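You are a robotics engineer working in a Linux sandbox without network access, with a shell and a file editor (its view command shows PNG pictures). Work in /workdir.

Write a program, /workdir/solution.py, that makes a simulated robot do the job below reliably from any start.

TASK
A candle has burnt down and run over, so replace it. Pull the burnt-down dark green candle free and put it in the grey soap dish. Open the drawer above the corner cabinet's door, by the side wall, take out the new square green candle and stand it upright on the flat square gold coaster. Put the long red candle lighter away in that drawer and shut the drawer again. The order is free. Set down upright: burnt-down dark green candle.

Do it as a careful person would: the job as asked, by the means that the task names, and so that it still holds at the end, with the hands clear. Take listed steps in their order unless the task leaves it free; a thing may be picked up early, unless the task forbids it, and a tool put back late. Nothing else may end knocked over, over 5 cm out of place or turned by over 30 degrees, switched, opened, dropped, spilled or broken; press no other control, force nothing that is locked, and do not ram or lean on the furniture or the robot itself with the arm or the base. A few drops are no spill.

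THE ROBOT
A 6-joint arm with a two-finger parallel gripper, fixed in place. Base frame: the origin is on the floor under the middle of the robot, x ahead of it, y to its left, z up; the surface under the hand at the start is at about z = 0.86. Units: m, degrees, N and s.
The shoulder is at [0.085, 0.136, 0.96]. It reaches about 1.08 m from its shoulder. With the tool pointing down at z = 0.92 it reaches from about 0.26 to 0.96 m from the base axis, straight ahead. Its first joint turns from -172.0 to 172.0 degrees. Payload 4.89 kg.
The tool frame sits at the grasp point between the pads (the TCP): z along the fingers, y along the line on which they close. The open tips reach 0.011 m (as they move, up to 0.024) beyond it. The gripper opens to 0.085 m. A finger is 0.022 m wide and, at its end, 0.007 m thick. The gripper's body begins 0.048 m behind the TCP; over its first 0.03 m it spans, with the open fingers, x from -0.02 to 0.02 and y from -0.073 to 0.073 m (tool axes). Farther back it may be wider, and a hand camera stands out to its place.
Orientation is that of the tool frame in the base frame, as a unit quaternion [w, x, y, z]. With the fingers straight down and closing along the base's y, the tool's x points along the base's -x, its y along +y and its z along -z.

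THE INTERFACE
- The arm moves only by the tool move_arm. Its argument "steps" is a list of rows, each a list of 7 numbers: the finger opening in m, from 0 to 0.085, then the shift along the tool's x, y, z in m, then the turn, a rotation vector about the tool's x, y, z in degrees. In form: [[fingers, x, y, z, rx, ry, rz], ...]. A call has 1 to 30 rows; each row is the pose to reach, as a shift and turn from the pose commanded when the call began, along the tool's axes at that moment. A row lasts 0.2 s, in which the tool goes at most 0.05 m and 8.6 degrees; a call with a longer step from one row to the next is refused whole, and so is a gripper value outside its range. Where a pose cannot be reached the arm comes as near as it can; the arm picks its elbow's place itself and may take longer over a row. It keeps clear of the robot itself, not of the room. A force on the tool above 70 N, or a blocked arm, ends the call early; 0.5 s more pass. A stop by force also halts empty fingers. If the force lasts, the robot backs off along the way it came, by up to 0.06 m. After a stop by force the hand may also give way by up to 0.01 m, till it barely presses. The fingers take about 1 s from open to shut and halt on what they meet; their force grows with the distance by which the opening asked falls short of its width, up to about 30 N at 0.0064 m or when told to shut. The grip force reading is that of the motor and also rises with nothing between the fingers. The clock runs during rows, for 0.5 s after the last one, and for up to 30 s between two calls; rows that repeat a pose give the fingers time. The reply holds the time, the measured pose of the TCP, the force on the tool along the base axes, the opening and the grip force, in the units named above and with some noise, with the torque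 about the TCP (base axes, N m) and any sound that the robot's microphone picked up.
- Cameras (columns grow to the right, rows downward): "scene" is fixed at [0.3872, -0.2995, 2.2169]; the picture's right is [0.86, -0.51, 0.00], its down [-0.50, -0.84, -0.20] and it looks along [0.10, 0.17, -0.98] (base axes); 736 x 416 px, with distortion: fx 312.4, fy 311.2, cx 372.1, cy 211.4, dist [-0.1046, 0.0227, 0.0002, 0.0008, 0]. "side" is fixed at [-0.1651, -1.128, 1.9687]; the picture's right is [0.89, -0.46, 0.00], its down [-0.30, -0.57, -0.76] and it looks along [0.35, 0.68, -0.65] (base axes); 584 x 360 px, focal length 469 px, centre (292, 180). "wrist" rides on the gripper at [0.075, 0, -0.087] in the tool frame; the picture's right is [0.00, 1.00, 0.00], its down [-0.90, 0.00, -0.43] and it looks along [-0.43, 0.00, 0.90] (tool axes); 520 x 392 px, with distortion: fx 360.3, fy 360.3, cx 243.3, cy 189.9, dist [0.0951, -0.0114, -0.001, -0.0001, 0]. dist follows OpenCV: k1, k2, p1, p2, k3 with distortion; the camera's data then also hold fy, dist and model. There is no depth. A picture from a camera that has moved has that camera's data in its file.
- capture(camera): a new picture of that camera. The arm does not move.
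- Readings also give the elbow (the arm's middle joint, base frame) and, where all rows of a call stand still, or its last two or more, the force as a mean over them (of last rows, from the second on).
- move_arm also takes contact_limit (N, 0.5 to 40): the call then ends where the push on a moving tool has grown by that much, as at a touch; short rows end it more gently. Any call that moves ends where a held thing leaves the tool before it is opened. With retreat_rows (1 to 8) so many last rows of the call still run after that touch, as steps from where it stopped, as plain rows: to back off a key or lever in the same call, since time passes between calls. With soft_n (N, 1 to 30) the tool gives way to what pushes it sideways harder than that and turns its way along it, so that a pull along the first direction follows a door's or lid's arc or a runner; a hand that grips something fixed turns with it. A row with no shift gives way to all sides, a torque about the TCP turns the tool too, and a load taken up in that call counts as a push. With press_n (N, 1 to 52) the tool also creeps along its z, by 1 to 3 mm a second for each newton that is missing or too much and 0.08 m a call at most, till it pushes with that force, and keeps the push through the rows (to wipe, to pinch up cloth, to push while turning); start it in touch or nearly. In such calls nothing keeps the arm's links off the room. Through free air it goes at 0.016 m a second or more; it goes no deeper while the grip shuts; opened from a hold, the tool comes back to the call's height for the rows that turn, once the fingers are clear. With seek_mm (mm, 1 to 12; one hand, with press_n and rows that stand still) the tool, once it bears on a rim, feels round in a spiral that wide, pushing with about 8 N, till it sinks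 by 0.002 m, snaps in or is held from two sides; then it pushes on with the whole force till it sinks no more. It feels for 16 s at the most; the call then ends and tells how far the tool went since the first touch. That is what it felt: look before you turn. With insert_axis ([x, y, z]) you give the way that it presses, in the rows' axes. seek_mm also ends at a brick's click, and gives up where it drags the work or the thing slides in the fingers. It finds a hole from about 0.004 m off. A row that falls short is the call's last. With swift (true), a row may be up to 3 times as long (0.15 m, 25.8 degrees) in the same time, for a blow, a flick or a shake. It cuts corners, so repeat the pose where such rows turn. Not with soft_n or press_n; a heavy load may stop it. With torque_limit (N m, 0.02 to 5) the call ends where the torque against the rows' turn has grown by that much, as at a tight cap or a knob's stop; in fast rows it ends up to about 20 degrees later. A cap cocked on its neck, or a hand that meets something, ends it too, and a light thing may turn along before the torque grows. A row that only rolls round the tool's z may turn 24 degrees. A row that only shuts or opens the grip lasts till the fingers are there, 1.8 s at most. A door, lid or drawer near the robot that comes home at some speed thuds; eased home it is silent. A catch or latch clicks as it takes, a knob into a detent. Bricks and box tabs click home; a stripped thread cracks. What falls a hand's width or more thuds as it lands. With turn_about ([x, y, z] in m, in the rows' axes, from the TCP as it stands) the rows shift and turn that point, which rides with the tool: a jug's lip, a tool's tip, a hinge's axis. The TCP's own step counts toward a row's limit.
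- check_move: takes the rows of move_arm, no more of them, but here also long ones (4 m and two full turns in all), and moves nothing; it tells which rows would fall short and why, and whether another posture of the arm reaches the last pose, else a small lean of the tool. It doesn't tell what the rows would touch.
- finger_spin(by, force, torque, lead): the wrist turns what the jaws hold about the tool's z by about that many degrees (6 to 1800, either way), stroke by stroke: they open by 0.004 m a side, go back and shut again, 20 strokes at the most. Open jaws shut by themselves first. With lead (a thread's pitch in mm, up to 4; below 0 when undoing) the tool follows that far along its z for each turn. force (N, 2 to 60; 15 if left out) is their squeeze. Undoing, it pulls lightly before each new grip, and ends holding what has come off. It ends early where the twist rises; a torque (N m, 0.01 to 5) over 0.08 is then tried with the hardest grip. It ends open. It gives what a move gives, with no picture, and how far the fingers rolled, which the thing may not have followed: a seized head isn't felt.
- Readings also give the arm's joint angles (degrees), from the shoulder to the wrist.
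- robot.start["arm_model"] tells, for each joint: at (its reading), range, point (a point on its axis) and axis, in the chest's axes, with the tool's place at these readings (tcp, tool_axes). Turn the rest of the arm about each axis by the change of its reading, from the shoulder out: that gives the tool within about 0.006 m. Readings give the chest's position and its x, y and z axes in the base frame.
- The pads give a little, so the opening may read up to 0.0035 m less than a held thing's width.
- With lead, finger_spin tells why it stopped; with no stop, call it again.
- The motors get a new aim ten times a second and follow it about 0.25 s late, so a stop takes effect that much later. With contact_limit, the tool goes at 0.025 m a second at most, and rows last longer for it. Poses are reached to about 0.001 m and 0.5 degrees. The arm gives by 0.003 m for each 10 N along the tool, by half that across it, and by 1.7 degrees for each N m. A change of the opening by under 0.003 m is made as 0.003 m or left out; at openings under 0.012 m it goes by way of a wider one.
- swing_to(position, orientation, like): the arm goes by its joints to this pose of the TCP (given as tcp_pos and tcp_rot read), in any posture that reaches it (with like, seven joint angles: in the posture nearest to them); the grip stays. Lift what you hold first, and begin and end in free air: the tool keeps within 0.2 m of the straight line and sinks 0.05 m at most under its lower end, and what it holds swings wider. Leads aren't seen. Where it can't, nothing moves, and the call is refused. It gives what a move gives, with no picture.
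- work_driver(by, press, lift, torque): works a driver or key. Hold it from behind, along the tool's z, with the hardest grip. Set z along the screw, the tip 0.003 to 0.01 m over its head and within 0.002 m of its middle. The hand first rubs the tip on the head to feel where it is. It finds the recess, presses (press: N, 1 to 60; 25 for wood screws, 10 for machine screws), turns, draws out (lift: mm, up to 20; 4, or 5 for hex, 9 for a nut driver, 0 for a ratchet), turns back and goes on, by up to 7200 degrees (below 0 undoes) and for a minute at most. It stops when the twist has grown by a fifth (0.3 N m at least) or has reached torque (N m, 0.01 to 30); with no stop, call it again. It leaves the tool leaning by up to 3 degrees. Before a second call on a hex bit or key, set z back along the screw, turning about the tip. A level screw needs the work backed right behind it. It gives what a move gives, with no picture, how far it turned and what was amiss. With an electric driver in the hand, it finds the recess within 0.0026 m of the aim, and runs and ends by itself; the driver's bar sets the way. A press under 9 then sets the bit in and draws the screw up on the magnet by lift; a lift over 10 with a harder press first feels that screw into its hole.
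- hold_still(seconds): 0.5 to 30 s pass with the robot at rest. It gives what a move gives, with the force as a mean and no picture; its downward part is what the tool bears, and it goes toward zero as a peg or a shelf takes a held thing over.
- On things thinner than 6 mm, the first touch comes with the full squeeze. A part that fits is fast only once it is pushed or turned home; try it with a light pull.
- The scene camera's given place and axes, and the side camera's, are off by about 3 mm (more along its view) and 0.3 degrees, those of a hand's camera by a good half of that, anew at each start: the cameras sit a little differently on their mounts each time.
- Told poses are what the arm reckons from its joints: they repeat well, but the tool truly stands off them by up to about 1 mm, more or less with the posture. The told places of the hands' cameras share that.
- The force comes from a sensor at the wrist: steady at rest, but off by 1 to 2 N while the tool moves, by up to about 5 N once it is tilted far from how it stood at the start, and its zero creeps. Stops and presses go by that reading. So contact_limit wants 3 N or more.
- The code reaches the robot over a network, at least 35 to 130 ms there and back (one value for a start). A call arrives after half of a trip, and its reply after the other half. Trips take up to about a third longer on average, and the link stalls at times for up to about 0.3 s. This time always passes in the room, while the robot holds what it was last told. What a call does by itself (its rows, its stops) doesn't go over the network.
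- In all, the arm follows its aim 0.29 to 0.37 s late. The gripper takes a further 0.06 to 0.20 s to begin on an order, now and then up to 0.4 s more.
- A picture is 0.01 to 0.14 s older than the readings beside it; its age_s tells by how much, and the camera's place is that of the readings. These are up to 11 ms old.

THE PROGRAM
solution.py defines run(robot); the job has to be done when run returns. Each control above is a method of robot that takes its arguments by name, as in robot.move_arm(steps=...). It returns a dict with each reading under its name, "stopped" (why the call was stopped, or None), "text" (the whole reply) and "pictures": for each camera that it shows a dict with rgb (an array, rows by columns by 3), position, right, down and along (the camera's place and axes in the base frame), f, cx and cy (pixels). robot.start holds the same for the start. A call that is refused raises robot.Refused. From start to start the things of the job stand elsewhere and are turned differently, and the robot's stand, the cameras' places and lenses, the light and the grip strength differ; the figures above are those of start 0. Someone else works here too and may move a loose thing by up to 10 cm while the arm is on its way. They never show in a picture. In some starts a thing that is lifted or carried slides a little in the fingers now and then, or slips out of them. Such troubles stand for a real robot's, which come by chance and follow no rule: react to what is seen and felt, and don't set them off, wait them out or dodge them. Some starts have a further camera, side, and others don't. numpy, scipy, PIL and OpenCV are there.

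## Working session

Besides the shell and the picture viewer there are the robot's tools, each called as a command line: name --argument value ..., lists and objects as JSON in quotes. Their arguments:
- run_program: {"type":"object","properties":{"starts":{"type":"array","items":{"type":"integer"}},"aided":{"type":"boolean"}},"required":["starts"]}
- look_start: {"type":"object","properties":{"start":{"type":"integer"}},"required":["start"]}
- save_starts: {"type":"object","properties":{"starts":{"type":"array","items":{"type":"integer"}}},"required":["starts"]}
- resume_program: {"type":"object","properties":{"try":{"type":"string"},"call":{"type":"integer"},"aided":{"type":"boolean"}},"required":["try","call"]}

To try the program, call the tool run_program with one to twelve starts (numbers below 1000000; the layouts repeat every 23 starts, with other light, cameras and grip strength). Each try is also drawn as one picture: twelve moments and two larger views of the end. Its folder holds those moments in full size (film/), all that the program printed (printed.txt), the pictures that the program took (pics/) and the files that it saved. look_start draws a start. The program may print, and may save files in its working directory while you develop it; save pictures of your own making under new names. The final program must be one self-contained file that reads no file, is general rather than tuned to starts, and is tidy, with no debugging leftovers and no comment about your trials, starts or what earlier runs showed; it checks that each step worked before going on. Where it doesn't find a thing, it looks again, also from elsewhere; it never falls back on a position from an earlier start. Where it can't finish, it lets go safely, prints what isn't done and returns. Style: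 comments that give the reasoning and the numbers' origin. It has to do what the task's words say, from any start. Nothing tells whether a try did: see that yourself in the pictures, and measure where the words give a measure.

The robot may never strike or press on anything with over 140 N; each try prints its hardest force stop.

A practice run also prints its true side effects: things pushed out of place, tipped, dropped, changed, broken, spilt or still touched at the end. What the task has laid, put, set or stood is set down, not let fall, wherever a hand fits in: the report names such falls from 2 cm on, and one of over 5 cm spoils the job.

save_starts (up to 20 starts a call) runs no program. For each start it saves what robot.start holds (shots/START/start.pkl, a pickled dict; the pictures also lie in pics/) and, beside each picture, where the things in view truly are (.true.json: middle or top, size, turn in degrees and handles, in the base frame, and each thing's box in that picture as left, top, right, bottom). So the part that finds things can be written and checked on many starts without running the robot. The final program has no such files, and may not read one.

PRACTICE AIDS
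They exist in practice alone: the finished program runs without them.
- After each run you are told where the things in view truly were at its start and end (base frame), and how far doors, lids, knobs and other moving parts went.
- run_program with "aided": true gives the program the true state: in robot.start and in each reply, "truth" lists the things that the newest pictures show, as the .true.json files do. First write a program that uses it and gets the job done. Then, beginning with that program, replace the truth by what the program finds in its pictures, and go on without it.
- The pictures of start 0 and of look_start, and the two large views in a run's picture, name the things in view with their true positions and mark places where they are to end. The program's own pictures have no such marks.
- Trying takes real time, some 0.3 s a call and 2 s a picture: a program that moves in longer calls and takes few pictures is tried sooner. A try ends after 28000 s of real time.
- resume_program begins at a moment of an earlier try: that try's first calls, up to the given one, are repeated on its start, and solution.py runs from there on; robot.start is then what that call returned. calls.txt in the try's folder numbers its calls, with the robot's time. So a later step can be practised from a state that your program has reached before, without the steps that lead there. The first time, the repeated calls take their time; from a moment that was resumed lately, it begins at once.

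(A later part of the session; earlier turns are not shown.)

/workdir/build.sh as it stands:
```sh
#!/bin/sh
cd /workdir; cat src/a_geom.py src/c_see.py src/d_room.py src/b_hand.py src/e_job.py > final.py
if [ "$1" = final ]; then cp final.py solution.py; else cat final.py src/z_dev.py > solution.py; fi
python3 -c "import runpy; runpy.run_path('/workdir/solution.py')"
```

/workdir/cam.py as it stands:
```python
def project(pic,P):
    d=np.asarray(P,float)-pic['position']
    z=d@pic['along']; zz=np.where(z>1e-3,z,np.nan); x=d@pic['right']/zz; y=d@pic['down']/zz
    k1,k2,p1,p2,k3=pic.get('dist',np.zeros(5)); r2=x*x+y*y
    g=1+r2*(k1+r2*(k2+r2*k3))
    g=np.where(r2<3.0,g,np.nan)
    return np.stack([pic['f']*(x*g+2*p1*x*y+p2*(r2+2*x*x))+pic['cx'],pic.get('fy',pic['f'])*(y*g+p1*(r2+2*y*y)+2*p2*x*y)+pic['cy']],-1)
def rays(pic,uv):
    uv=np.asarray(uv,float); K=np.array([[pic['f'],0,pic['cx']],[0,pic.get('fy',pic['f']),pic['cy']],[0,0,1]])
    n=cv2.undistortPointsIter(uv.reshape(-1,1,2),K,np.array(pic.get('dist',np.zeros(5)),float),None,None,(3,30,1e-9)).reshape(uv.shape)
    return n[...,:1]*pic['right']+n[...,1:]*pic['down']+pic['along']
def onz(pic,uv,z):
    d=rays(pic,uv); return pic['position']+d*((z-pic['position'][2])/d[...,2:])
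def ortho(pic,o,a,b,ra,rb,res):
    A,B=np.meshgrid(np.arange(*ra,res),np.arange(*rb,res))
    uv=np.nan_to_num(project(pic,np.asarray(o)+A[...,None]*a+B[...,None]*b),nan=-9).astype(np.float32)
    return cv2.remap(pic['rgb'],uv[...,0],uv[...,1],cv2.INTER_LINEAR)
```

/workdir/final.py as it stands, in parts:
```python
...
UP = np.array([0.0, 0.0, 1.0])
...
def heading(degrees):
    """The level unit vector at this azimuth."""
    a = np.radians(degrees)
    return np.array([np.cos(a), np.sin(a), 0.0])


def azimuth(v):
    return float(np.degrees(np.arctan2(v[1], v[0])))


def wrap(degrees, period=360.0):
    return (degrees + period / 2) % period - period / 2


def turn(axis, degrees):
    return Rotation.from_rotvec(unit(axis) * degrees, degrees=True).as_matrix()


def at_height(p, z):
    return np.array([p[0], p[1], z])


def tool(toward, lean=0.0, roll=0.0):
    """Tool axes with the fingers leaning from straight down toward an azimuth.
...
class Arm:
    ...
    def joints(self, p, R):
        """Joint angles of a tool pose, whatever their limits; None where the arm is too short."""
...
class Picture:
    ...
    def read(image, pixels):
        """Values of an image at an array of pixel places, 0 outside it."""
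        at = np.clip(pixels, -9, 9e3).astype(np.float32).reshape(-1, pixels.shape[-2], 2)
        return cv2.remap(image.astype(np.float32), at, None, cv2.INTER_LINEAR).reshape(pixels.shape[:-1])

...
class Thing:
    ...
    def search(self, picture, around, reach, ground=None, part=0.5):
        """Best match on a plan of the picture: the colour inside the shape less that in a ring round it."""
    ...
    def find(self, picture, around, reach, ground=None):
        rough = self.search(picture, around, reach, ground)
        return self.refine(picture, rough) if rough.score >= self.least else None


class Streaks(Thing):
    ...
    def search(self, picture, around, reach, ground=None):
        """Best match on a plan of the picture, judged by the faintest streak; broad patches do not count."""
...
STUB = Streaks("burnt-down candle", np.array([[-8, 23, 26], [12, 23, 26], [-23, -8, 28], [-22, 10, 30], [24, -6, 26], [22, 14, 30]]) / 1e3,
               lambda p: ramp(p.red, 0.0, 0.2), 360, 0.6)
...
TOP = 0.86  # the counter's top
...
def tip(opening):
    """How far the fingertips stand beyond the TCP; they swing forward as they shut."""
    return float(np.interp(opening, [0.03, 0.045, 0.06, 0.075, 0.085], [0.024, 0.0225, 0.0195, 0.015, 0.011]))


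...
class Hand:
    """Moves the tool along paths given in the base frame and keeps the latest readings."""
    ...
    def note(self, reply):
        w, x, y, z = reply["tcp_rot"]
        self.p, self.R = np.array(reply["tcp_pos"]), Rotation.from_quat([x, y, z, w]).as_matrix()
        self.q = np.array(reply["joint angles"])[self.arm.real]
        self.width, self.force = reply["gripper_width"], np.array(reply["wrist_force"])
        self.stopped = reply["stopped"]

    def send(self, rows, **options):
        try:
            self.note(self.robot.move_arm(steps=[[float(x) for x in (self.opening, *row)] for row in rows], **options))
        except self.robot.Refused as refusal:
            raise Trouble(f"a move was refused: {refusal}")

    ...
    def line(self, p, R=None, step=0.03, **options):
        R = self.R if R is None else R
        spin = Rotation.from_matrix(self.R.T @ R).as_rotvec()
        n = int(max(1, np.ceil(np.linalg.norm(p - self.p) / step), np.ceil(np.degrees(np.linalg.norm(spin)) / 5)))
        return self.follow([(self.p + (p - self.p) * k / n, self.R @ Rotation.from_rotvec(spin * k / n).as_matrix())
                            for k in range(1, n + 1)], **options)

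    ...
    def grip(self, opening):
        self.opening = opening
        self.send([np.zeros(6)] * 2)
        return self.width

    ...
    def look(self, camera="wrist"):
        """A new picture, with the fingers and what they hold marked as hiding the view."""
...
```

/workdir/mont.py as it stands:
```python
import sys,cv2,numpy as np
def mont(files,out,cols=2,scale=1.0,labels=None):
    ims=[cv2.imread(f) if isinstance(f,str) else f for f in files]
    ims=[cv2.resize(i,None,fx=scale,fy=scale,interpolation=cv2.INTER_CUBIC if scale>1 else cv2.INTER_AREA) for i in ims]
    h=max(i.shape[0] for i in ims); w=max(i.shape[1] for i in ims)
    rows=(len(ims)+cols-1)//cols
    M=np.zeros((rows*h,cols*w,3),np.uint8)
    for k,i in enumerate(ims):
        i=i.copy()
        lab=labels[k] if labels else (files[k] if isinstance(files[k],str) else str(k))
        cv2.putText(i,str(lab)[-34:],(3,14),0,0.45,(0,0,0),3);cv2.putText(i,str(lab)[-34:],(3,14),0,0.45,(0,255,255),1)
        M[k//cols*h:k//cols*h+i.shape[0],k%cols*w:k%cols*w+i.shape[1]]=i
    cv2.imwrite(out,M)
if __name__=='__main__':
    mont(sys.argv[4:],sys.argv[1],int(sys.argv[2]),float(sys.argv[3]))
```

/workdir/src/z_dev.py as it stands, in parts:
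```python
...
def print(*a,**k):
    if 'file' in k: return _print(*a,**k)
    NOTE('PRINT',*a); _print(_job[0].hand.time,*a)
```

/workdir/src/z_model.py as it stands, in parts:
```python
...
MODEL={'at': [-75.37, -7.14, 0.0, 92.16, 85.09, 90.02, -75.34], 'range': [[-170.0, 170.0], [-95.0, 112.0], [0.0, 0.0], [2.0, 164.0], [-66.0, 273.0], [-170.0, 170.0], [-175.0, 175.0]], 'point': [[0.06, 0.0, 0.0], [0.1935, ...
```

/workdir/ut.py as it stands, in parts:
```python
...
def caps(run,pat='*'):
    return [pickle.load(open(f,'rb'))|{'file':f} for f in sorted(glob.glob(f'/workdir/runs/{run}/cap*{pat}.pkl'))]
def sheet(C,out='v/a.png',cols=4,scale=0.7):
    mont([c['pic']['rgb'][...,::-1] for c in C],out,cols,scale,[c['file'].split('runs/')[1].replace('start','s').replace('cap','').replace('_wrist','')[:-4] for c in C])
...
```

run_program --starts '[2]'

```text
start 2: the program ran to its end; ended at 298 s after 155 calls; force stops 0; side effects: none; picture: runs/023_start2/film.png
truly, at the start (base frame, m): burnt-down candle middle [1.009, 0.2, 0.894], turned -81.0 degrees; soap dish middle [0.639, -0.116, 0.872], turned 35.0 degrees; corner cabinet drawer middle [0.887, -0.039, 0.737], slid to 0.0 (shut 0.0, open 0.615); candle coaster middle [1.008, 0.202, 0.861], turned -81.0 degrees; candle lighter middle [0.31, 0.266, 0.87], turned -162.0 degrees; candle lid middle [0.651, 0.403, 0.923], turned -45.0 degrees; lighter button middle [0.328, 0.272, 0.884], slid to -0.0 (shut 0.0, open 0.005); candle snuffer middle [0.476, 0.462, 0.877], turned 133.0 degrees; jar candle middle [0.651, 0.403, 0.893], turned -45.0 degrees; plastic scraper middle [0.657, 0.183, 0.867], turned -41.0 degrees; tealight holder middle [0.576, 0.484, 0.873], turned -45.0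 degrees; mouthwash cap middle [0.802, 0.279, 0.97], turned -85.0 degrees; soap pump middle [0.826, 0.23, 1.003], slid to -0.0 (shut 0.0, open 0.009); spray bottle middle [0.566, 0.601, 0.995], turned -60.0 degrees; mouthwash bottle middle [0.802, 0.279, 0.918], turned -85.0 degrees; top vanity drawer middle [0.51, 0.34, 0.742], slid to 0.0 (shut 0.0, open 0.615)
truly, at the end (base frame, m): burnt-down candle middle [1.009, 0.2, 0.894], turned -81.0 degrees; soap dish middle [0.639, -0.116, 0.872], turned 35.0 degrees; corner cabinet drawer middle [0.606, -0.32, 0.737], slid to 0.3976 (shut 0.0, open 0.615); new square candle middle [0.526, -0.446, 0.754], turned -66.0 degrees; candle coaster middle [1.008, 0.202, 0.861], turned -81.0 degrees; candle lighter middle [0.565, -0.286, 0.729], turned 135.0 degrees; corner cabinet drawer inside top [0.656, -0.27, 0.72], turned -45.0 degrees; tealight middle [0.448, -0.266, 0.728], turned -45.0 degrees; tealight middle [0.409, -0.305, 0.728], turned -45.0 degrees; tealight middle [0.487, -0.305, 0.728], turned -45.0 degrees; tealight middle [0.448, -0.344, 0.728], turned -45.0 degrees; lighter button middle [0.579, -0.3, 0.744], slid to -0.0 (shut 0.0, open 0.005); tealight middle [0.526, -0.344, 0.728], turned -45.0 degrees; tealight middle [0.487, -0.383, 0.728], turned -45.0 degrees; lighter safety slide middle [0.614, -0.335, 0.742], slid to 0.0 (shut 0.0, open 0.01)
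truly, parts that move: corner cabinet drawer slides from 0 (shut) to 615 (open) mm: 0 at the start, 0 to 397.6 on the way, 397.6 at the end; lighter button slides from 0 (shut) to 5 (open) mm: -0 at the start, -0 to -0 on the way, -0 at the end; soap pump slides from 0 (shut) to 9 (open) mm: -0 at the start, -0 to -0 on the way, -0 at the end; top vanity drawer slides from 0 (shut) to 615 (open) mm: 0 at the start, 0 to 0 on the way, 0 at the end; vanity light switch turns from -25 (shut) to 25 (open) degrees: 25 at the start, 25 to 25 on the way, 25 at the end; corner cabinet door turns from 0 (shut) to 108 (open) degrees: 0 at the start, 0 to 0 on the way, 0 at the end; lighter safety slide slides from 0 (shut) to 10 (open) mm: 0 at the start, 0 to 0 on the way, 0 at the end; second vanity drawer slides from 0 (shut) to 615 (open) mm: 0 at the start, 0 to 0 on the way, 0 at the end
113.1 trying again: the burnt-down candle was not found
154.5 trying again: the burnt-down candle was not found
196.1 trying again: the fingers slid up the burnt-down candle
249.1 trying again: the burnt-down candle was not found
297.9 trying again: the burnt-down candle was not found
297.9 Not done: put the burnt-down candle in the dish (the burnt-down candle was not found).
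```

```bash
cd /workdir && sed -n '20,200p' runs/023_start2/log.txt | sed 's/ q \[[^]]*\]//; s/uvz //' | cut -c1-150 | awk 'NR<75 || /pull_stub t|close_on|PRINT/' | head -120
```

```text
look 5 wrist stow_lighter-view
    search lighter [-0.5991  0.1594  0.86  ] -26.8 0.75
    search lighter [-0.6055  0.17    0.719 ] -44.8 0.0
    refine lighter [-0.599   0.1625  0.86  ] -26.5 0.75
  reach_for t 42.2 [-0.5988  0.1624  1.0176] F [-0.2, 0.4, 0.1] w 0.05
look 6 wrist stow_lighter-look_again
    search lighter [-0.599   0.1625  0.86  ] -26.8 0.77
    search lighter [-0.599   0.1625  0.719 ] -44.8 0.0
    refine lighter [-0.5986  0.1632  0.86  ] -26.6 0.77
  reach_for t 44.4 [-0.599   0.1632  0.9573] F [0.1, 0.2, 0.0] w 0.05
look 7 wrist stow_lighter-look_again
    search lighter [-0.5986  0.1632  0.86  ] -26.8 0.76
    search lighter [-0.5986  0.1632  0.719 ] -44.8 0.0
    refine lighter [-0.5985  0.1636  0.86  ] -26.6 0.76
  reach_for t 47.7 [-0.5984  0.1638  0.912 ] F [-0.1, -0.1, -0.3] w 0.05
  reach_for t 49.4 [-0.5988  0.1638  0.8871] F [0.1, 0.1, 0.0] w 0.05
look 8 wrist stow_lighter-look_again
    search lighter [-0.5985  0.1636  0.86  ] -26.8 0.7
    search lighter [-0.5985  0.1636  0.719 ] -44.8 0.0
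    refine lighter [-0.5964  0.1662  0.86  ] -26.6 0.7
  close_on t 51.9 [-0.5988  0.1638  0.8873] F [-0.1, -0.3, 0.4] w 0.0279
  stow_lighter t 53.3 [-0.5983  0.1636  0.9997] F [0.4, 0.6, -1.1] w 0.0279
  stow_lighter t 58.8 [-0.0004 -0.0928  0.7876] F [-0.4, -0.1, -0.8] w 0.0279
  set_down t 60.5 [ 0.0007 -0.0913  0.7617] F [-0.4, 0.0, -0.7] w 0.0279
  set_down t 63.8 [ 0.0006 -0.0916  0.7468] F [0.3, 0.2, 0.4] w 0.0279 stopped in row 13: the force on the tool changed by as much as was asked; the c
  set_down t 65.5 [ 0.0006 -0.0916  0.7468] F [0.2, 0.0, -0.1] w 0.038
  stow_lighter t 67.3 [ 0.0003 -0.0918  0.9302] F [0.5, -0.2, -0.1] w 0.038
look 9 wrist stow_lighter-stow_lighter
    search lighter [-0.     -0.0923  0.86  ] -44.8 0.0
    search lighter [ 0.     -0.0966  0.719 ] 87.2 0.79
    refine lighter [ 0.0007 -0.0958  0.719 ] 89.7 0.79
  park t 69.2 [ 0.0003 -0.092   1.0001] F [0.7, 0.0, -1.0] w 0.038
  park t 71.9 [-0.0488 -0.1597  1.0997] F [0.1, 0.2, -0.6] w 0.038
look 10 scene discard_stub-hints
    search soap dish [-0.1255  0.0899  0.86  ] -8.8 0.84
  view t 75.9 [-0.1498  0.0732  1.06  ] F [0.0, 0.0, -0.2] w 0.0848
look 11 wrist discard_stub-view
    search soap dish [-0.1212  0.0772  0.86  ] -8.8 0.97
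    refine soap dish [-0.1208  0.0769  0.86  ] -9.6 0.97
  park t 79.6 [-0.0487 -0.1602  1.1007] F [0.5, 0.5, -0.8] w 0.0848
look 12 scene discard_stub-hints
  view t 86.2 [-0.1447  0.4976  1.0581] F [0.4, -0.1, -0.9] w 0.0848
look 13 wrist discard_stub-view
    search burnt-down candle [-0.0822  0.567   0.86  ] 231.2 0.55
    search burnt-down candle [-0.095  0.574  0.719] -44.8 0.0
  view t 90.0 [0.1348 0.3203 1.0613] F [-0.4, 0.6, 0.2] w 0.0853
look 14 wrist discard_stub-view
    search burnt-down candle [0.1404 0.3124 0.86  ] 165.2 0.25
    search burnt-down candle [0.225 0.389 0.719] -44.8 0.0
  view t 93.5 [0.0844 0.437  1.0598] F [-0.1, 0.3, -1.1] w 0.0848
look 15 wrist discard_stub-view
    search burnt-down candle [0.2359 0.4092 0.86  ] 147.2 0.13
    search burnt-down candle [0.21  0.559 0.719] -44.8 0.0
  view t 99.9 [-0.6477  0.1529  1.0586] F [-0.2, -0.4, -0.2] w 0.0848
look 16 wrist discard_stub-view
    search burnt-down candle [-0.6859  0.334   0.86  ] 261.2 0.07
    search burnt-down candle [-0.65   0.18   0.719] -44.8 0.0
  view t 102.3 [-0.4608  0.1529  1.0588] F [0.1, 0.2, -0.8] w 0.0853
look 17 wrist discard_stub-view
    search burnt-down candle [-0.4653  0.0909  0.86  ] -38.8 0.07
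    search burnt-down candle [-0.45   0.18   0.719] -44.8 0.0
  view t 104.9 [-0.2683  0.1561  1.0611] F [0.6, -0.1, 0.2] w 0.0848
look 18 wrist discard_stub-view
    search burnt-down candle [-0.2     0.0402  0.86  ] 153.2 0.08
    search burnt-down candle [-0.25   0.18   0.719] -44.8 0.0
  view t 107.8 [-0.0248  0.163   1.0589] F [-0.3, 0.3, -0.7] w 0.0848
look 19 wrist discard_stub-view
    search burnt-down candle [0.1299 0.2511 0.86  ] 285.2 0.08
    search burnt-down candle [0.    0.18  0.719] -44.8 0.0
  view t 110.9 [-0.0019 -0.1791  1.0594] F [0.3, 0.6, -0.1] w 0.0848
look 20 wrist discard_stub-view
    search burnt-down candle [ 0.08 -0.17  0.86] -44.8 0.0
    search burnt-down candle [-0.0065 -0.0925  0.719 ] 93.2 0.59
  view t 113.1 [-0.1602 -0.1826  1.0597] F [0.2, -0.1, 0.0] w 0.0848
PRINT trying again: the burnt-down candle was not found
PRINT trying again: the burnt-down candle was not found
  close_on t 185.3 [-0.1     0.5484  0.8885] F [0.5, -3.9, 0.5] w 0.0611
  pull_stub t 186.2 [-0.1     0.5485  0.8886] F [0.6, -4.0, -2.4] w 0.0611
  pull_stub t 187.1 [-0.1     0.5484  0.8886] F [0.6, -4.4, -5.7] w 0.0611
  pull_stub t 188.0 [-0.1     0.5484  0.8886] F [1.3, -3.7, -8.4] w 0.0611
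  pull_stub t 188.9 [-0.1001  0.5484  0.8888] F [2.0, -3.8, -10.7] w 0.0611
  pull_stub t 189.8 [-0.1003  0.5484  0.889 ] F [3.1, -3.4, -13.4] w 0.0609
  pull_stub t 190.7 [-0.1003  0.5483  0.8893] F [4.2, -3.2, -16.9] w 0.0609
  pull_stub t 191.7 [-0.1007  0.5481  0.8903] F [-0.7, -3.4, -17.9] w 0.0605
  pull_stub t 192.6 [-0.1011  0.5476  0.8963] F [-3.2, -2.9, -9.9] w 0.0592
  pull_stub t 194.2 [-0.1017  0.5479  0.9018] F [-4.3, -2.1, -6.6] w 0.0565
  pull_stub t 196.1 [-0.1018  0.5479  0.9018] F [-0.3, 0.1, -0.9] w 0.0664
PRINT trying again: the fingers slid up the burnt-down candle
```

```bash
cd /workdir && cat > t13.py <<'E'
import re,glob,numpy as np
for f in sorted(glob.glob('runs/01[01]_*/log.txt')):
    L=open(f).read().split('\n'); k=[i for i,l in enumerate(L) if 'stubheld' in l]
    if not k: continue
    out=[]
    for l in [L[k[0]-1]]+L[k[0]+1:k[0]+11]:
        m=re.search(r'p \[(.*?)\].*F \[(.*?)\] M \[(.*?)\] w (\S+) gf (\S+)',l)
        if m: out.append((float(m[1].split()[2]),float(m[2].split(',')[2]),float(m[4]),float(m[5])))
    o=np.array(out); print(f.split('/')[1][4:],'gf',o[0,3],'Fz',o[1:,1].round().astype(int).tolist(),'dz',((o[1:,0]-o[0,0])*1e3).round().astype(int).tolist(),'w',o[0,2],o[-1,2])
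E
python3 t13.py; cat > t6.py <<'E'
exec(open('ut.py').read())
C=caps('023_start2'); print([ (c['file'].split('/')[-1][:40]) for c in C[30:44]])
sheet([C[k] for k in (12,19,35,36,37,38,39,40)],'v/a.png',cols=4,scale=0.75)
E
python3 t6.py
```

```text
start0 gf 29.5 Fz [-3, -8, -12, -17, -1, -1, -1, -1, -1] dz [0, 0, 0, 1, 14, 18, 20, 24, 109] w 0.0621 0.0612
start1 gf 37.1 Fz [-2, -6, -10, -14, -17, 0, 0, 0, 0] dz [0, 0, 0, 0, 0, 17, 20, 23, 108] w 0.0612 0.0612
start10 gf 22.2 Fz [-2, -6, -9, 0, -1, 0, 0, -1, 0] dz [0, 0, 0, 11, 14, 17, 20, 23, 111] w 0.0619 0.0613
start11 gf 31.5 Fz [-3, -7, -10, -11, -15, -17, 0, 0, -1] dz [0, 0, 1, 4, 5, 6, 20, 23, 110] w 0.0621 0.0552
start12 gf 30.3 Fz [-5, -12, -1, -3, -2, -2, -2, -2, -2] dz [0, 0, 7, 9, 13, 17, 19, 23, 109] w 0.0616 0.0612
start2 gf 30.5 Fz [-3, -8, -12, -17, -20, -2, -1, -2, -1] dz [0, 0, 0, 1, 2, 17, 20, 23, 110] w 0.0609 0.0605
start4 gf 24.0 Fz [-1, -5, -7, -12, 1, 0, 0, 0, 1] dz [0, 0, 0, 1, 14, 16, 19, 23, 110] w 0.0614 0.0611
start5 gf 25.8 Fz [-2, -6, -11, -14, -18, 0, 0, -1, -1] dz [0, 0, 0, 0, 2, 17, 20, 22, 109] w 0.0607 0.0605
start6 gf 31.0 Fz [-5, -9, -14, -16, -21, -24, -2, -2, -2] dz [0, 0, 0, 0, 1, 1, 20, 24, 110] w 0.0609 0.0609
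start7 gf 24.8 Fz [-2, -8, -12, -13, 0, -5, -10, -10, 1] dz [0, 0, 1, 2, 14, 14, 14, 17, 75] w 0.0619 0.0072
start8 gf 28.4 Fz [-3, -9, -12, -2, -2, -1, -2, -2, -2] dz [0, 0, 0, 12, 14, 17, 20, 23, 109] w 0.0616 0.0612
start9 gf 28.0 Fz [-5, -8, -12, -16, -20, -1, -1, -2, -2] dz [0, 0, 0, 1, 1, 17, 20, 24, 109] w 0.0607 0.0607
start13 gf 28.2 Fz [-2, -6, -11, 0, 0, 0, 0, 0, -1] dz [0, 0, 1, 11, 14, 17, 20, 23, 110] w 0.0621 0.0611
start14 gf 27.6 Fz [-6, -12, -15, -5, -9, -11, 1, 1, 0] dz [0, 0, 3, 15, 15, 17, 32, 32, 111] w 0.0619 0.0
start15 gf 37.8 Fz [-3, -7, -11, -14, -18, -22, -26, -1, -1] dz [0, 0, 0, 0, 0, 0, 0, 23, 109] w 0.0608 0.0605
start16 gf 24.7 Fz [-2, -6, -9, -13, -17, 0, 0, -1, 0] dz [0, 0, 0, 0, 1, 18, 20, 23, 109] w 0.0608 0.0608
start17 gf 40.3 Fz [-5, -9, -14, -19, -21, -1, -1, -1, -2] dz [0, 0, 0, 0, 1, 18, 21, 24, 109] w 0.0619 0.0612
start18 gf 31.0 Fz [-3, -7, -11, -15, -20, 0, -1, 0, -1] dz [0, 0, 0, 0, 0, 18, 21, 24, 109] w 0.0608 0.0605
start19 gf 38.7 Fz [-4, -9, -13, -16, -18, -1, -1, -1, -1] dz [0, 0, 0, 0, 0, 17, 20, 23, 109] w 0.0612 0.0612
start20 gf 39.9 Fz [-7, -13, -21, -1, -1, -1, -1, -1, -1] dz [0, 0, 0, 12, 15, 18, 21, 24, 110] w 0.0612 0.0609
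start21 gf 21.8 Fz [-3, -7, -12, -17, 0, -1, -1, -1, -1] dz [0, 0, 0, 0, 14, 17, 20, 23, 110] w 0.0616 0.0608
start22 gf 38.0 Fz [-2, -7, -12, 0, 0, 0, -1, -1, 0] dz [0, 0, 0, 12, 14, 17, 20, 23, 109] w 0.0619 0.0608
start3 gf 27.4 Fz [-6, -13, -18, -2, -2, -2, -2, -1, -1] dz [0, 0, 0, 9, 14, 17, 21, 23, 110] w 0.0608 0.0605
['cap031_wrist_discard_stub-view.pkl', 'cap032_wrist_discard_stub-view.pkl', 'cap033_wrist_discard_stub-view.pkl', 'cap034_scene_discard_stub-hints.pkl', 'cap035_wrist_discard_stub-view.pkl', 'cap036_wrist_discard_stub-look_again.pkl', 'cap037_wrist_discard_stub-look_again.pkl', 'cap038_wrist_discard_stub-look_again.pkl', 'cap039_wrist_discard_stub-view.pkl', 'cap040_wrist_discard_stub-view.pkl', 'cap041_scene_discard_stub-hints.pkl', 'cap042_wrist_discard_stub-view.pkl', 'cap043_wrist_discard_stub-view.pkl', 'cap044_wrist_discard_stub-view.pkl']
```

View /workdir/v/a.png

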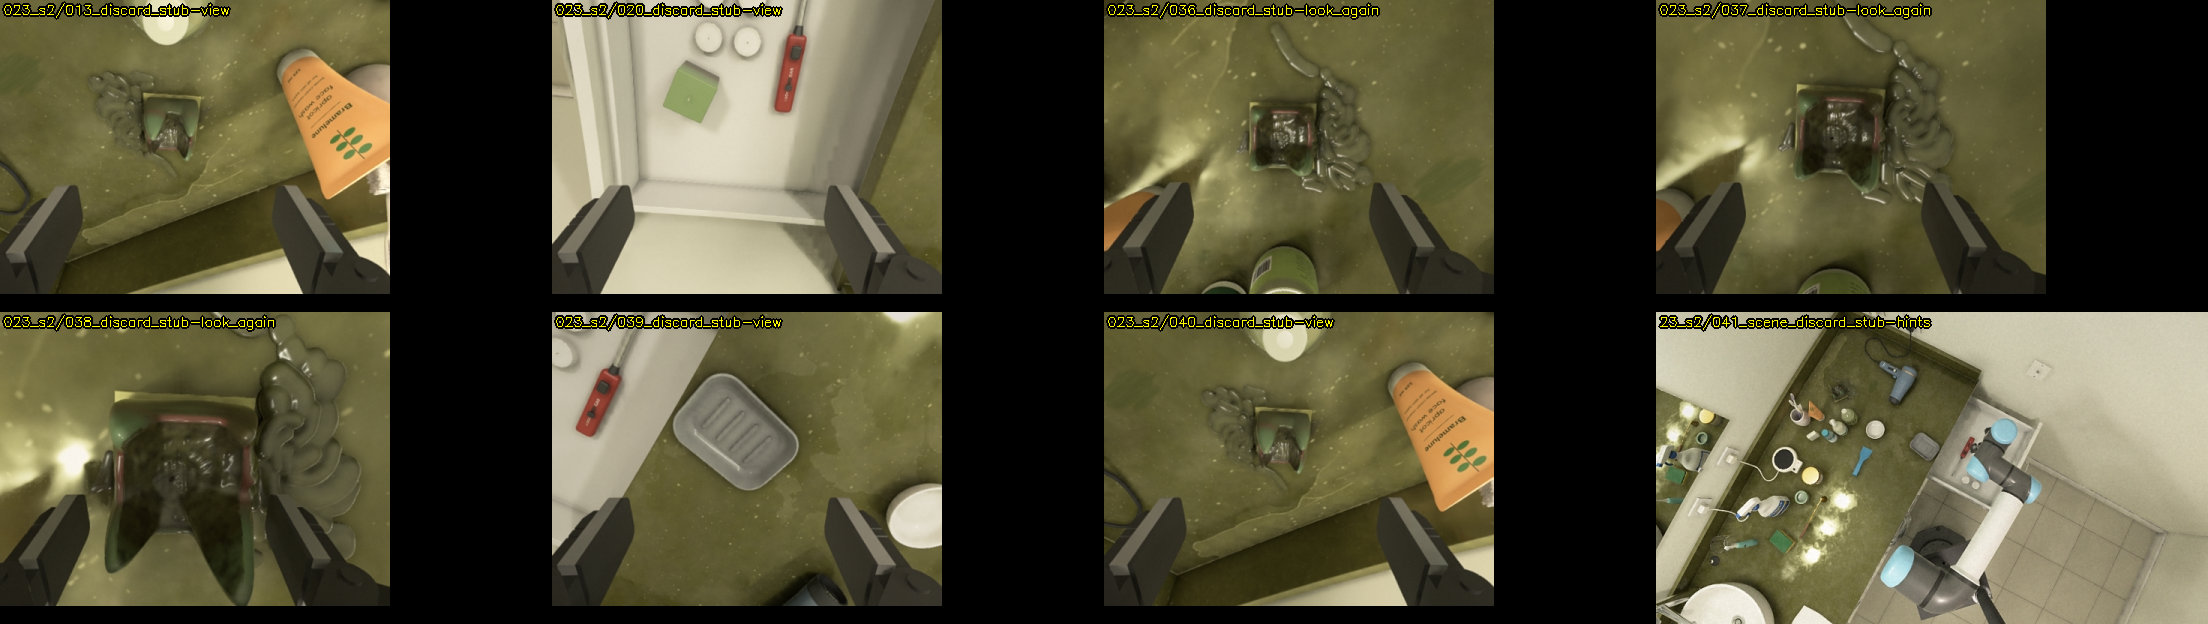

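```bash
cd /workdir && grep -n "" runs/023_start2/calls.txt | sed -n '88,104p' | cut -c1-110; grep -n -B12 "close_on t 185" runs/023_start2/log.txt | cut -c1-170; cat src/z_model.py | cut -c1-200
```

```text
88:88 176.3 s move_arm
89:89 176.4 s capture
90:90 178.1 s move_arm
91:91 178.2 s capture
92:92 181.2 s move_arm
93:93 183.1 s move_arm
94:94 183.2 s capture
95:95 185.3 s move_arm
96:96 186.2 s move_arm
97:97 187.1 s move_arm
98:98 188.0 s move_arm
99:99 188.9 s move_arm
100:100 189.8 s move_arm
101:101 190.7 s move_arm
102:102 191.7 s move_arm
103:103 192.6 s move_arm
104:104 194.2 s move_arm
157-    refine burnt-down candle [-0.0896  0.5661  0.86  ] 232.9 0.93
158-  reach_for t 178.1 uvz [-0.1015  0.5496  0.9578] q [  4.  68.  16.  97.  88. 172.] F [0.0, 0.1, 0.2] w 0.08
159-look 37 wrist discard_stub-look_again
160-    search burnt-down candle [-0.0896  0.5661  0.86  ] 237.2 0.94
161-    search burnt-down candle [-0.0896  0.5661  0.719 ] -44.8 0.0
162-    refine burnt-down candle [-0.0893  0.566   0.86  ] 233.0 0.94
163-  reach_for t 181.2 uvz [-0.1016  0.5498  0.9118] q [  4.  69.  19. 100.  88. 172.] F [0.0, 0.0, -0.4] w 0.08
164-  reach_for t 183.1 uvz [-0.1017  0.55    0.8874] q [  4.  70.  20. 101.  89. 172.] F [0.3, 0.5, -1.0] w 0.08
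165-look 38 wrist discard_stub-look_again
166-    search burnt-down candle [-0.0893  0.566   0.86  ] 237.2 0.96
167-    search burnt-down candle [-0.0893  0.566   0.719 ] -44.8 0.0
168-    refine burnt-down candle [-0.0892  0.5664  0.86  ] 232.8 0.96
169:  close_on t 185.3 uvz [-0.1     0.5484  0.8885] q [  4.  70.  21. 102.  89. 173.] F [0.5, -3.9, 0.5] w 0.0611
import numpy
from numpy import array
MODEL={'at': [-75.37, -7.14, 0.0, 92.16, 85.09, 90.02, -75.34], 'range': [[-170.0, 170.0], [-95.0, 112.0], [0.0, 0.0], [2.0, 164.0], [-66.0, 273.0], [-170.0, 170.0], [-175.0, 175.0]], 'point': [[0.06,
```

```bash
cd /workdir && cat > mkexp.sh <<'E'
#!/bin/sh
cd /workdir; ./build.sh final; cat final.py src/z_model.py $1 > solution.py; python3 -c "import runpy; runpy.run_path('/workdir/solution.py')"
E
chmod +x mkexp.sh; cat > src/x1.py <<'E'
def run(robot):
    robot.start.setdefault('arm_model',MODEL); np.set_printoptions(precision=4,suppress=True)
    h=Hand(robot); h.opening=0.08
    s=STUB.find(h.look(),at_height(h.p,TOP),0.06); f=heading(s.yaw+90); R0=h.R.copy()
    lean=np.degrees(np.arccos(-h.R[2,2])); c,sn=np.cos(np.radians(lean)),np.sin(np.radians(lean)); print('lean',lean,'skew',wrap(azimuth(R0[:,2])-s.yaw-90))
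    foot=s.foot.copy(); side=heading(s.yaw)
    for x in (-0.028,-0.021,-0.014,-0.007,0,0.007,0.014,0.021):
        row=[]
        for z in (0.016,0.012,0.008,0.005,0.003):
            p=foot+(z+tip(0.06)*c+0.011*sn)*UP+x*f
            if z==0.016: h.line(p,R0)
            ok=h.line(p,R0,step=0.002,contact_limit=4); p0=h.p.copy()
            w=h.grip(0); d=(h.p-p0)@side; row.append(f"{z*1e3:.0f}:{'' if ok else 'T%.1f '%((p0[2]-p[2])*1e3)}{w*1e3:.1f} Fz{h.force[2]:.0f}")
            foot+=d*side*0.8; h.grip(0.074)
            if not ok: break
        print(x,' | '.join(row)); h.line(h.p+0.012*UP)
E
./mkexp.sh src/x1.py
```

```text
(no output)
```

resume_program --try "runs/023_start2" --call 91

```text
start 2: the program ran to its end; ended at 390 s after 137 calls; force stops 0; side effects: none; picture: runs/024_start2/film.png
truly, at the start (base frame, m): burnt-down candle middle [1.009, 0.2, 0.894], turned -81.0 degrees; soap dish middle [0.639, -0.116, 0.872], turned 35.0 degrees; corner cabinet drawer middle [0.887, -0.039, 0.737], slid to 0.0 (shut 0.0, open 0.615); candle coaster middle [1.008, 0.202, 0.861], turned -81.0 degrees; candle lighter middle [0.31, 0.266, 0.87], turned -162.0 degrees; candle lid middle [0.651, 0.403, 0.923], turned -45.0 degrees; lighter button middle [0.328, 0.272, 0.884], slid to -0.0 (shut 0.0, open 0.005); candle snuffer middle [0.476, 0.462, 0.877], turned 133.0 degrees; jar candle middle [0.651, 0.403, 0.893], turned -45.0 degrees; plastic scraper middle [0.657, 0.183, 0.867], turned -41.0 degrees; tealight holder middle [0.576, 0.484, 0.873], turned -45.0 degrees; mouthwash cap middle [0.802, 0.279, 0.97], turned -85.0 degrees; soap pump middle [0.826, 0.23, 1.003], slid to -0.0 (shut 0.0, open 0.009); spray bottle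 middle [0.566, 0.601, 0.995], turned -60.0 degrees; mouthwash bottle middle [0.802, 0.279, 0.918], turned -85.0 degrees; top vanity drawer middle [0.51, 0.34, 0.742], slid to 0.0 (shut 0.0, open 0.615)
truly, at the end (base frame, m): burnt-down candle middle [1.009, 0.2, 0.894], turned -81.0 degrees; soap dish middle [0.639, -0.116, 0.872], turned 35.0 degrees; corner cabinet drawer middle [0.606, -0.32, 0.737], slid to 0.3976 (shut 0.0, open 0.615); new square candle middle [0.526, -0.446, 0.754], turned -66.0 degrees; candle coaster middle [1.008, 0.202, 0.861], turned -81.0 degrees; candle lighter middle [0.565, -0.286, 0.729], turned 135.0 degrees; corner cabinet drawer inside top [0.656, -0.27, 0.72], turned -45.0 degrees; wax drip middle [0.996, 0.238, 0.861], turned -81.0 degrees; wax slab middle [1.023, 0.143, 0.865], turned -81.0 degrees; wax lump middle [0.968, 0.163, 0.862], turned -81.0 degrees; wax run middle [1.089, 0.203, 0.862], turned -81.0 degrees; bath oil bottle middle [0.869, 0.176, 0.919], turned -80.0 degrees; face wash tube middle [0.92, 0.313, 0.935], turned 164.0 degrees; tube cap middle [0.92, 0.313, 0.87], turned 164.0 degrees; hand soap bottle middle [0.828, 0.23, 0.924], turned -72.0 degrees; travel toothbrush middle [0.94, 0.375, 0.926], turned -84.0 degrees
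truly, parts that move: corner cabinet drawer slides from 0 (shut) to 615 (open) mm: 0 at the start, 0 to 397.6 on the way, 397.6 at the end; lighter button slides from 0 (shut) to 5 (open) mm: -0 at the start, -0 to -0 on the way, -0 at the end; soap pump slides from 0 (shut) to 9 (open) mm: -0 at the start, -0 to -0 on the way, -0 at the end; top vanity drawer slides from 0 (shut) to 615 (open) mm: 0 at the start, 0 to 0 on the way, 0 at the end; vanity light switch turns from -25 (shut) to 25 (open) degrees: 25 at the start, 25 to 25 on the way, 25 at the end; corner cabinet door turns from 0 (shut) to 108 (open) degrees: 0 at the start, 0 to 0 on the way, 0 at the end; second vanity drawer slides from 0 (shut) to 615 (open) mm: 0 at the start, 0 to 0 on the way, 0 at the end
lean 14.108534535022027 skew 4.731475504254263
-0.028 16:56.7 Fz1 | 12:57.5 Fz2 | 8:60.9 Fz2 | 5:61.1 Fz-1 | 3:61.5 Fz-0
-0.021 16:56.7 Fz4 | 12:60.9 Fz1 | 8:61.1 Fz-1 | 5:61.1 Fz1 | 3:61.5 Fz4
-0.014 16:58.4 Fz3 | 12:61.5 Fz1 | 8:61.5 Fz1 | 5:61.5 Fz2 | 3:61.5 Fz7
-0.007 16:59.2 Fz1 | 12:60.9 Fz1 | 8:61.5 Fz1 | 5:61.5 Fz2 | 3:T0.7 61.5 Fz4
0 16:58.8 Fz-1 | 12:60.5 Fz-1 | 8:61.1 Fz1 | 5:61.1 Fz3 | 3:61.1 Fz5
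0.007 16:58.8 Fz2 | 12:60.5 Fz-1 | 8:61.1 Fz-0 | 5:61.5 Fz2 | 3:T1.2 61.5 Fz4
0.014 16:60.9 Fz0 | 12:60.9 Fz-0 | 8:60.9 Fz1 | 5:61.5 Fz-1 | 3:61.5 Fz2
0.021 16:58.0 Fz2 | 12:58.4 Fz-1 | 8:60.1 Fz-0 | 5:60.9 Fz-0 | 3:60.9 Fz2
```

```bash
cd /workdir && cat > src/x1.py <<'E'
def run(robot):
    robot.start.setdefault('arm_model',MODEL); np.set_printoptions(precision=4,suppress=True)
    h=Hand(robot); h.opening=0.08
    s=STUB.find(h.look(),at_height(h.p,TOP),0.06); f=heading(s.yaw+90)
    foot=s.foot.copy(); side=heading(s.yaw)
    for x,z,lean,skew in ((-0.021,0.006,14,4.7),(-0.021,0.004,14,4.7),(-0.01,0.004,14,4.7),(0,0.004,14,4.7),(0.012,0.004,14,4.7),(0,0.007,14,4.7),(0,0.004,14,2.5),(-0.021,0.004,14,2.5),(0,0.004,14,8),(0,0.004,28,4.7),(-0.015,0.004,28,4.7),(0.01,0.004,28,4.7),(0,0.004,12,4.7)):
        c,sn=np.cos(np.radians(lean)),np.sin(np.radians(lean)); R0=tool(s.yaw+90+skew,lean,180)
        p=foot+(z+tip(0.06)*c+0.011*sn)*UP+x*f; q=h.arm.joints(p,R0)
        h.line(p+0.012*UP,R0)
        ok=h.line(p,R0,step=0.002,contact_limit=4); p0=h.p.copy()
        w=h.grip(0); d=(h.p-p0)@side; foot+=d*side*0.8; p1=h.p.copy(); out=[f'w{w*1e3:.1f} F{h.force}']
        for k in (0.008,0.002,0.002,0):
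            h.line(h.p+k*UP,step=0.002) if k else h.send([np.zeros(6)]*8)
            out.append(f'{(h.p[2]-p1[2])*1e3:.1f}/{h.force[2]:.1f}')
        print(x,z,lean,skew,'q6',q[5].round(),ok,*out,h.force,h.width)
        if h.force[2]>-3 and h.width>0.06: print('free'); return
        h.line(h.p-0.011*UP); h.grip(0.074)
E
./mkexp.sh src/x1.py
```

```text
(no output)
```

resume_program --try "runs/023_start2" --call 91

```text
start 2: the program ran to its end; ended at 204 s after 17 calls; force stops 0; side effects: stub is still touched; picture: runs/025_start2/film.png
truly, at the start (base frame, m): burnt-down candle middle [1.009, 0.2, 0.894], turned -81.0 degrees; soap dish middle [0.639, -0.116, 0.872], turned 35.0 degrees; corner cabinet drawer middle [0.887, -0.039, 0.737], slid to 0.0 (shut 0.0, open 0.615); candle coaster middle [1.008, 0.202, 0.861], turned -81.0 degrees; candle lighter middle [0.31, 0.266, 0.87], turned -162.0 degrees; candle lid middle [0.651, 0.403, 0.923], turned -45.0 degrees; lighter button middle [0.328, 0.272, 0.884], slid to -0.0 (shut 0.0, open 0.005); candle snuffer middle [0.476, 0.462, 0.877], turned 133.0 degrees; jar candle middle [0.651, 0.403, 0.893], turned -45.0 degrees; plastic scraper middle [0.657, 0.183, 0.867], turned -41.0 degrees; tealight holder middle [0.576, 0.484, 0.873], turned -45.0 degrees; mouthwash cap middle [0.802, 0.279, 0.97], turned -85.0 degrees; soap pump middle [0.826, 0.23, 1.003], slid to -0.0 (shut 0.0, open 0.009); spray bottle middle [0.566, 0.601, 0.995], turned -60.0 degrees; mouthwash bottle middle [0.802, 0.279, 0.918], turned -85.0 degrees; top vanity drawer middle [0.51, 0.34, 0.742], slid to 0.0 (shut 0.0, open 0.615)
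truly, at the end (base frame, m): burnt-down candle middle [1.009, 0.2, 0.904], turned -81.0 degrees; soap dish middle [0.639, -0.116, 0.872], turned 35.0 degrees; corner cabinet drawer middle [0.606, -0.32, 0.737], slid to 0.3976 (shut 0.0, open 0.615); new square candle middle [0.526, -0.446, 0.754], turned -66.0 degrees; candle coaster middle [1.008, 0.202, 0.861], turned -81.0 degrees; candle lighter middle [0.565, -0.286, 0.729], turned 135.0 degrees; corner cabinet drawer inside top [0.656, -0.27, 0.72], turned -45.0 degrees; wax lump middle [0.968, 0.163, 0.862], turned -81.0 degrees; wax drip middle [0.996, 0.238, 0.861], turned -81.0 degrees; wax slab middle [1.023, 0.143, 0.865], turned -81.0 degrees; wax run middle [1.089, 0.203, 0.862], turned -81.0 degrees; bath oil bottle middle [0.869, 0.176, 0.919], turned -80.0 degrees; tube cap middle [0.92, 0.313, 0.87], turned 164.0 degrees; face wash tube middle [0.92, 0.313, 0.935], turned 164.0 degrees; hand soap bottle middle [0.828, 0.23, 0.924], turned -72.0 degrees; travel toothbrush middle [0.94, 0.375, 0.926], turned -84.0 degrees
truly, parts that move: corner cabinet drawer slides from 0 (shut) to 615 (open) mm: 0 at the start, 0 to 397.6 on the way, 397.6 at the end; lighter button slides from 0 (shut) to 5 (open) mm: -0 at the start, -0 to -0 on the way, -0 at the end; soap pump slides from 0 (shut) to 9 (open) mm: -0 at the start, -0 to -0 on the way, -0 at the end; top vanity drawer slides from 0 (shut) to 615 (open) mm: 0 at the start, 0 to 0 on the way, 0 at the end
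-0.021 0.006 14 4.7 q6 171.0 True w61.1 F[-1.  -6.   1.2] 0.2/-9.2 0.3/-12.4 0.4/-15.6 0.5/-15.3 [  2.2  -4.7 -15.3] 0.0611
-0.021 0.004 14 4.7 q6 171.0 True w61.5 F[-1.5 -2.1  0.8] 0.3/-10.4 0.5/-14.7 9.9/-2.8 10.1/-1.3 [-0.2  0.6 -1.3] 0.0615
free
```

```bash
cd /workdir && cat > src/x1.py <<'E'
def run(robot):
    robot.start.setdefault('arm_model',MODEL); np.set_printoptions(precision=4,suppress=True)
    h=Hand(robot); h.opening=0.08
    s=STUB.find(h.look(),at_height(h.p,TOP),0.06); f=heading(s.yaw+90)
    foot=s.foot.copy(); side=heading(s.yaw)
    for x,z,lean,skew in ((-0.005,0.004,14,4.7),):
        c,sn=np.cos(np.radians(lean)),np.sin(np.radians(lean)); R0=tool(s.yaw+90+skew,lean,180)
        p=foot+(z+tip(0.06)*c+0.011*sn)*UP+x*f; q=h.arm.joints(p,R0)
        h.line(p+0.012*UP,R0)
        ok=h.line(p,R0,step=0.002,contact_limit=4); p0=h.p.copy()
        w=h.grip(0); p1=h.p.copy(); out=[f'w{w*1e3:.1f} F{h.force}']
        for k in (0.008,0,0.002,0,0,0.002,0,0,0.001,0,0.001,0,0.001,0,0.001,0,0.001,0,0.001,0):
            h.line(h.p+k*UP,step=0.002) if k else h.note(robot.hold_still(seconds=10))
            out.append(f'{"+" if k else "w"}{(h.p[2]-p1[2])*1e3:.1f}/{h.force[2]:.1f}')
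            if h.force[2]>-3: break
        print(x,z,lean,skew,'q6',q[5].round(),ok,*out,h.force,h.width)
E
./mkexp.sh src/x1.py
```

```text
(no output)
```

resume_program --try "runs/023_start2" --call 91

```text
start 2: the program ran to its end; ended at 288 s after 21 calls; force stops 0; side effects: stub is still touched; picture: runs/026_start2/film.png
truly, at the start (base frame, m): burnt-down candle middle [1.009, 0.2, 0.894], turned -81.0 degrees; soap dish middle [0.639, -0.116, 0.872], turned 35.0 degrees; corner cabinet drawer middle [0.887, -0.039, 0.737], slid to 0.0 (shut 0.0, open 0.615); candle coaster middle [1.008, 0.202, 0.861], turned -81.0 degrees; candle lighter middle [0.31, 0.266, 0.87], turned -162.0 degrees; candle lid middle [0.651, 0.403, 0.923], turned -45.0 degrees; lighter button middle [0.328, 0.272, 0.884], slid to -0.0 (shut 0.0, open 0.005); candle snuffer middle [0.476, 0.462, 0.877], turned 133.0 degrees; jar candle middle [0.651, 0.403, 0.893], turned -45.0 degrees; plastic scraper middle [0.657, 0.183, 0.867], turned -41.0 degrees; tealight holder middle [0.576, 0.484, 0.873], turned -45.0 degrees; mouthwash cap middle [0.802, 0.279, 0.97], turned -85.0 degrees; soap pump middle [0.826, 0.23, 1.003], slid to -0.0 (shut 0.0, open 0.009); spray bottle middle [0.566, 0.601, 0.995], turned -60.0 degrees; mouthwash bottle middle [0.802, 0.279, 0.918], turned -85.0 degrees; top vanity drawer middle [0.51, 0.34, 0.742], slid to 0.0 (shut 0.0, open 0.615)
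truly, at the end (base frame, m): burnt-down candle middle [1.008, 0.202, 0.908], turned -80.0 degrees; soap dish middle [0.639, -0.116, 0.872], turned 35.0 degrees; corner cabinet drawer middle [0.606, -0.32, 0.737], slid to 0.3976 (shut 0.0, open 0.615); new square candle middle [0.526, -0.446, 0.754], turned -66.0 degrees; candle coaster middle [1.008, 0.202, 0.861], turned -81.0 degrees; candle lighter middle [0.565, -0.286, 0.729], turned 135.0 degrees; corner cabinet drawer inside top [0.656, -0.27, 0.72], turned -45.0 degrees; wax lump middle [0.968, 0.163, 0.862], turned -81.0 degrees; wax slab middle [1.023, 0.143, 0.865], turned -81.0 degrees; wax run middle [1.089, 0.203, 0.862], turned -81.0 degrees; bath oil bottle middle [0.869, 0.176, 0.919], turned -80.0 degrees; face wash tube middle [0.92, 0.313, 0.935], turned 164.0 degrees; tube cap middle [0.92, 0.313, 0.87], turned 164.0 degrees; hand soap bottle middle [0.828, 0.23, 0.924], turned -72.0 degrees; travel toothbrush middle [0.94, 0.375, 0.926], turned -84.0 degrees; toothbrush middle [0.935, 0.371, 0.959], turned -157.0 degrees
truly, parts that move: corner cabinet drawer slides from 0 (shut) to 615 (open) mm: 0 at the start, 0 to 397.6 on the way, 397.6 at the end; lighter button slides from 0 (shut) to 5 (open) mm: -0 at the start, -0 to -0 on the way, -0 at the end; soap pump slides from 0 (shut) to 9 (open) mm: -0 at the start, -0 to -0 on the way, -0 at the end; top vanity drawer slides from 0 (shut) to 615 (open) mm: 0 at the start, 0 to 0 on the way, 0 at the end
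-0.005 0.004 14 4.7 q6 171.0 True w61.5 F[ 0.6 -3.2  2.6] +0.3/-9.5 w0.4/-9.7 +0.4/-11.4 w0.5/-11.5 w0.5/-11.5 +0.7/-15.0 w0.8/-14.5 w0.8/-14.4 +0.9/-15.9 w1.0/-15.9 +1.0/-17.5 w1.1/-17.3 +1.1/-19.2 w1.2/-18.5 +1.2/-20.4 w1.1/-19.5 +15.1/-1.9 [ 0.1 -0.8 -1.9] 0.0611
```

```bash
cd /workdir && cat > src/x1.py <<'E'
def run(robot):
    robot.start.setdefault('arm_model',MODEL); np.set_printoptions(precision=2,suppress=True)
    h=Hand(robot); h.opening=0.08; M=[0]; n0=h.note
    def note(r): n0(r); M[0]=np.array(r['moment'])
    h.note=note
    s=STUB.find(h.look(),at_height(h.p,TOP),0.06); f=heading(s.yaw+90)
    foot=s.foot.copy(); side=heading(s.yaw); B=np.array([side,f,UP])
    for name,axis in (('twist',UP),('twist-',-UP),('pitch',side),('pitch-',-side),('roll',f),('roll-',-f)):
        x,z,lean,skew=-0.01,0.004,14,4.7
        c,sn=np.cos(np.radians(lean)),np.sin(np.radians(lean)); R0=tool(s.yaw+90+skew,lean,180)
        p=foot+(z+tip(0.06)*c+0.011*sn)*UP+x*f
        h.line(p+0.012*UP,R0)
        ok=h.line(p,R0,step=0.002,contact_limit=4); p0=h.p.copy()
        w=h.grip(0); p1=h.p.copy(); h.line(h.p+0.008*UP,step=0.002); out=[]; piv=foot+0.008*UP
        for k in range(4):
            Q=turn(axis,1.0); h.line(piv+Q@(h.p-piv),Q@h.R)
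            out.append(f'{(h.p[2]-p1[2])*1e3:.1f} F{(B@h.force).round()} M{B@(M[0]+np.cross(h.p-foot,h.force))} w{h.width*1e3:.1f}')
            if h.force[2]>-3: break
        print(name,*out,sep=' | ')
        if h.force[2]>-3 and h.width>0.06: print('free'); return
        h.grip(0.074)
E
./mkexp.sh src/x1.py
```

```text
(no output)
```

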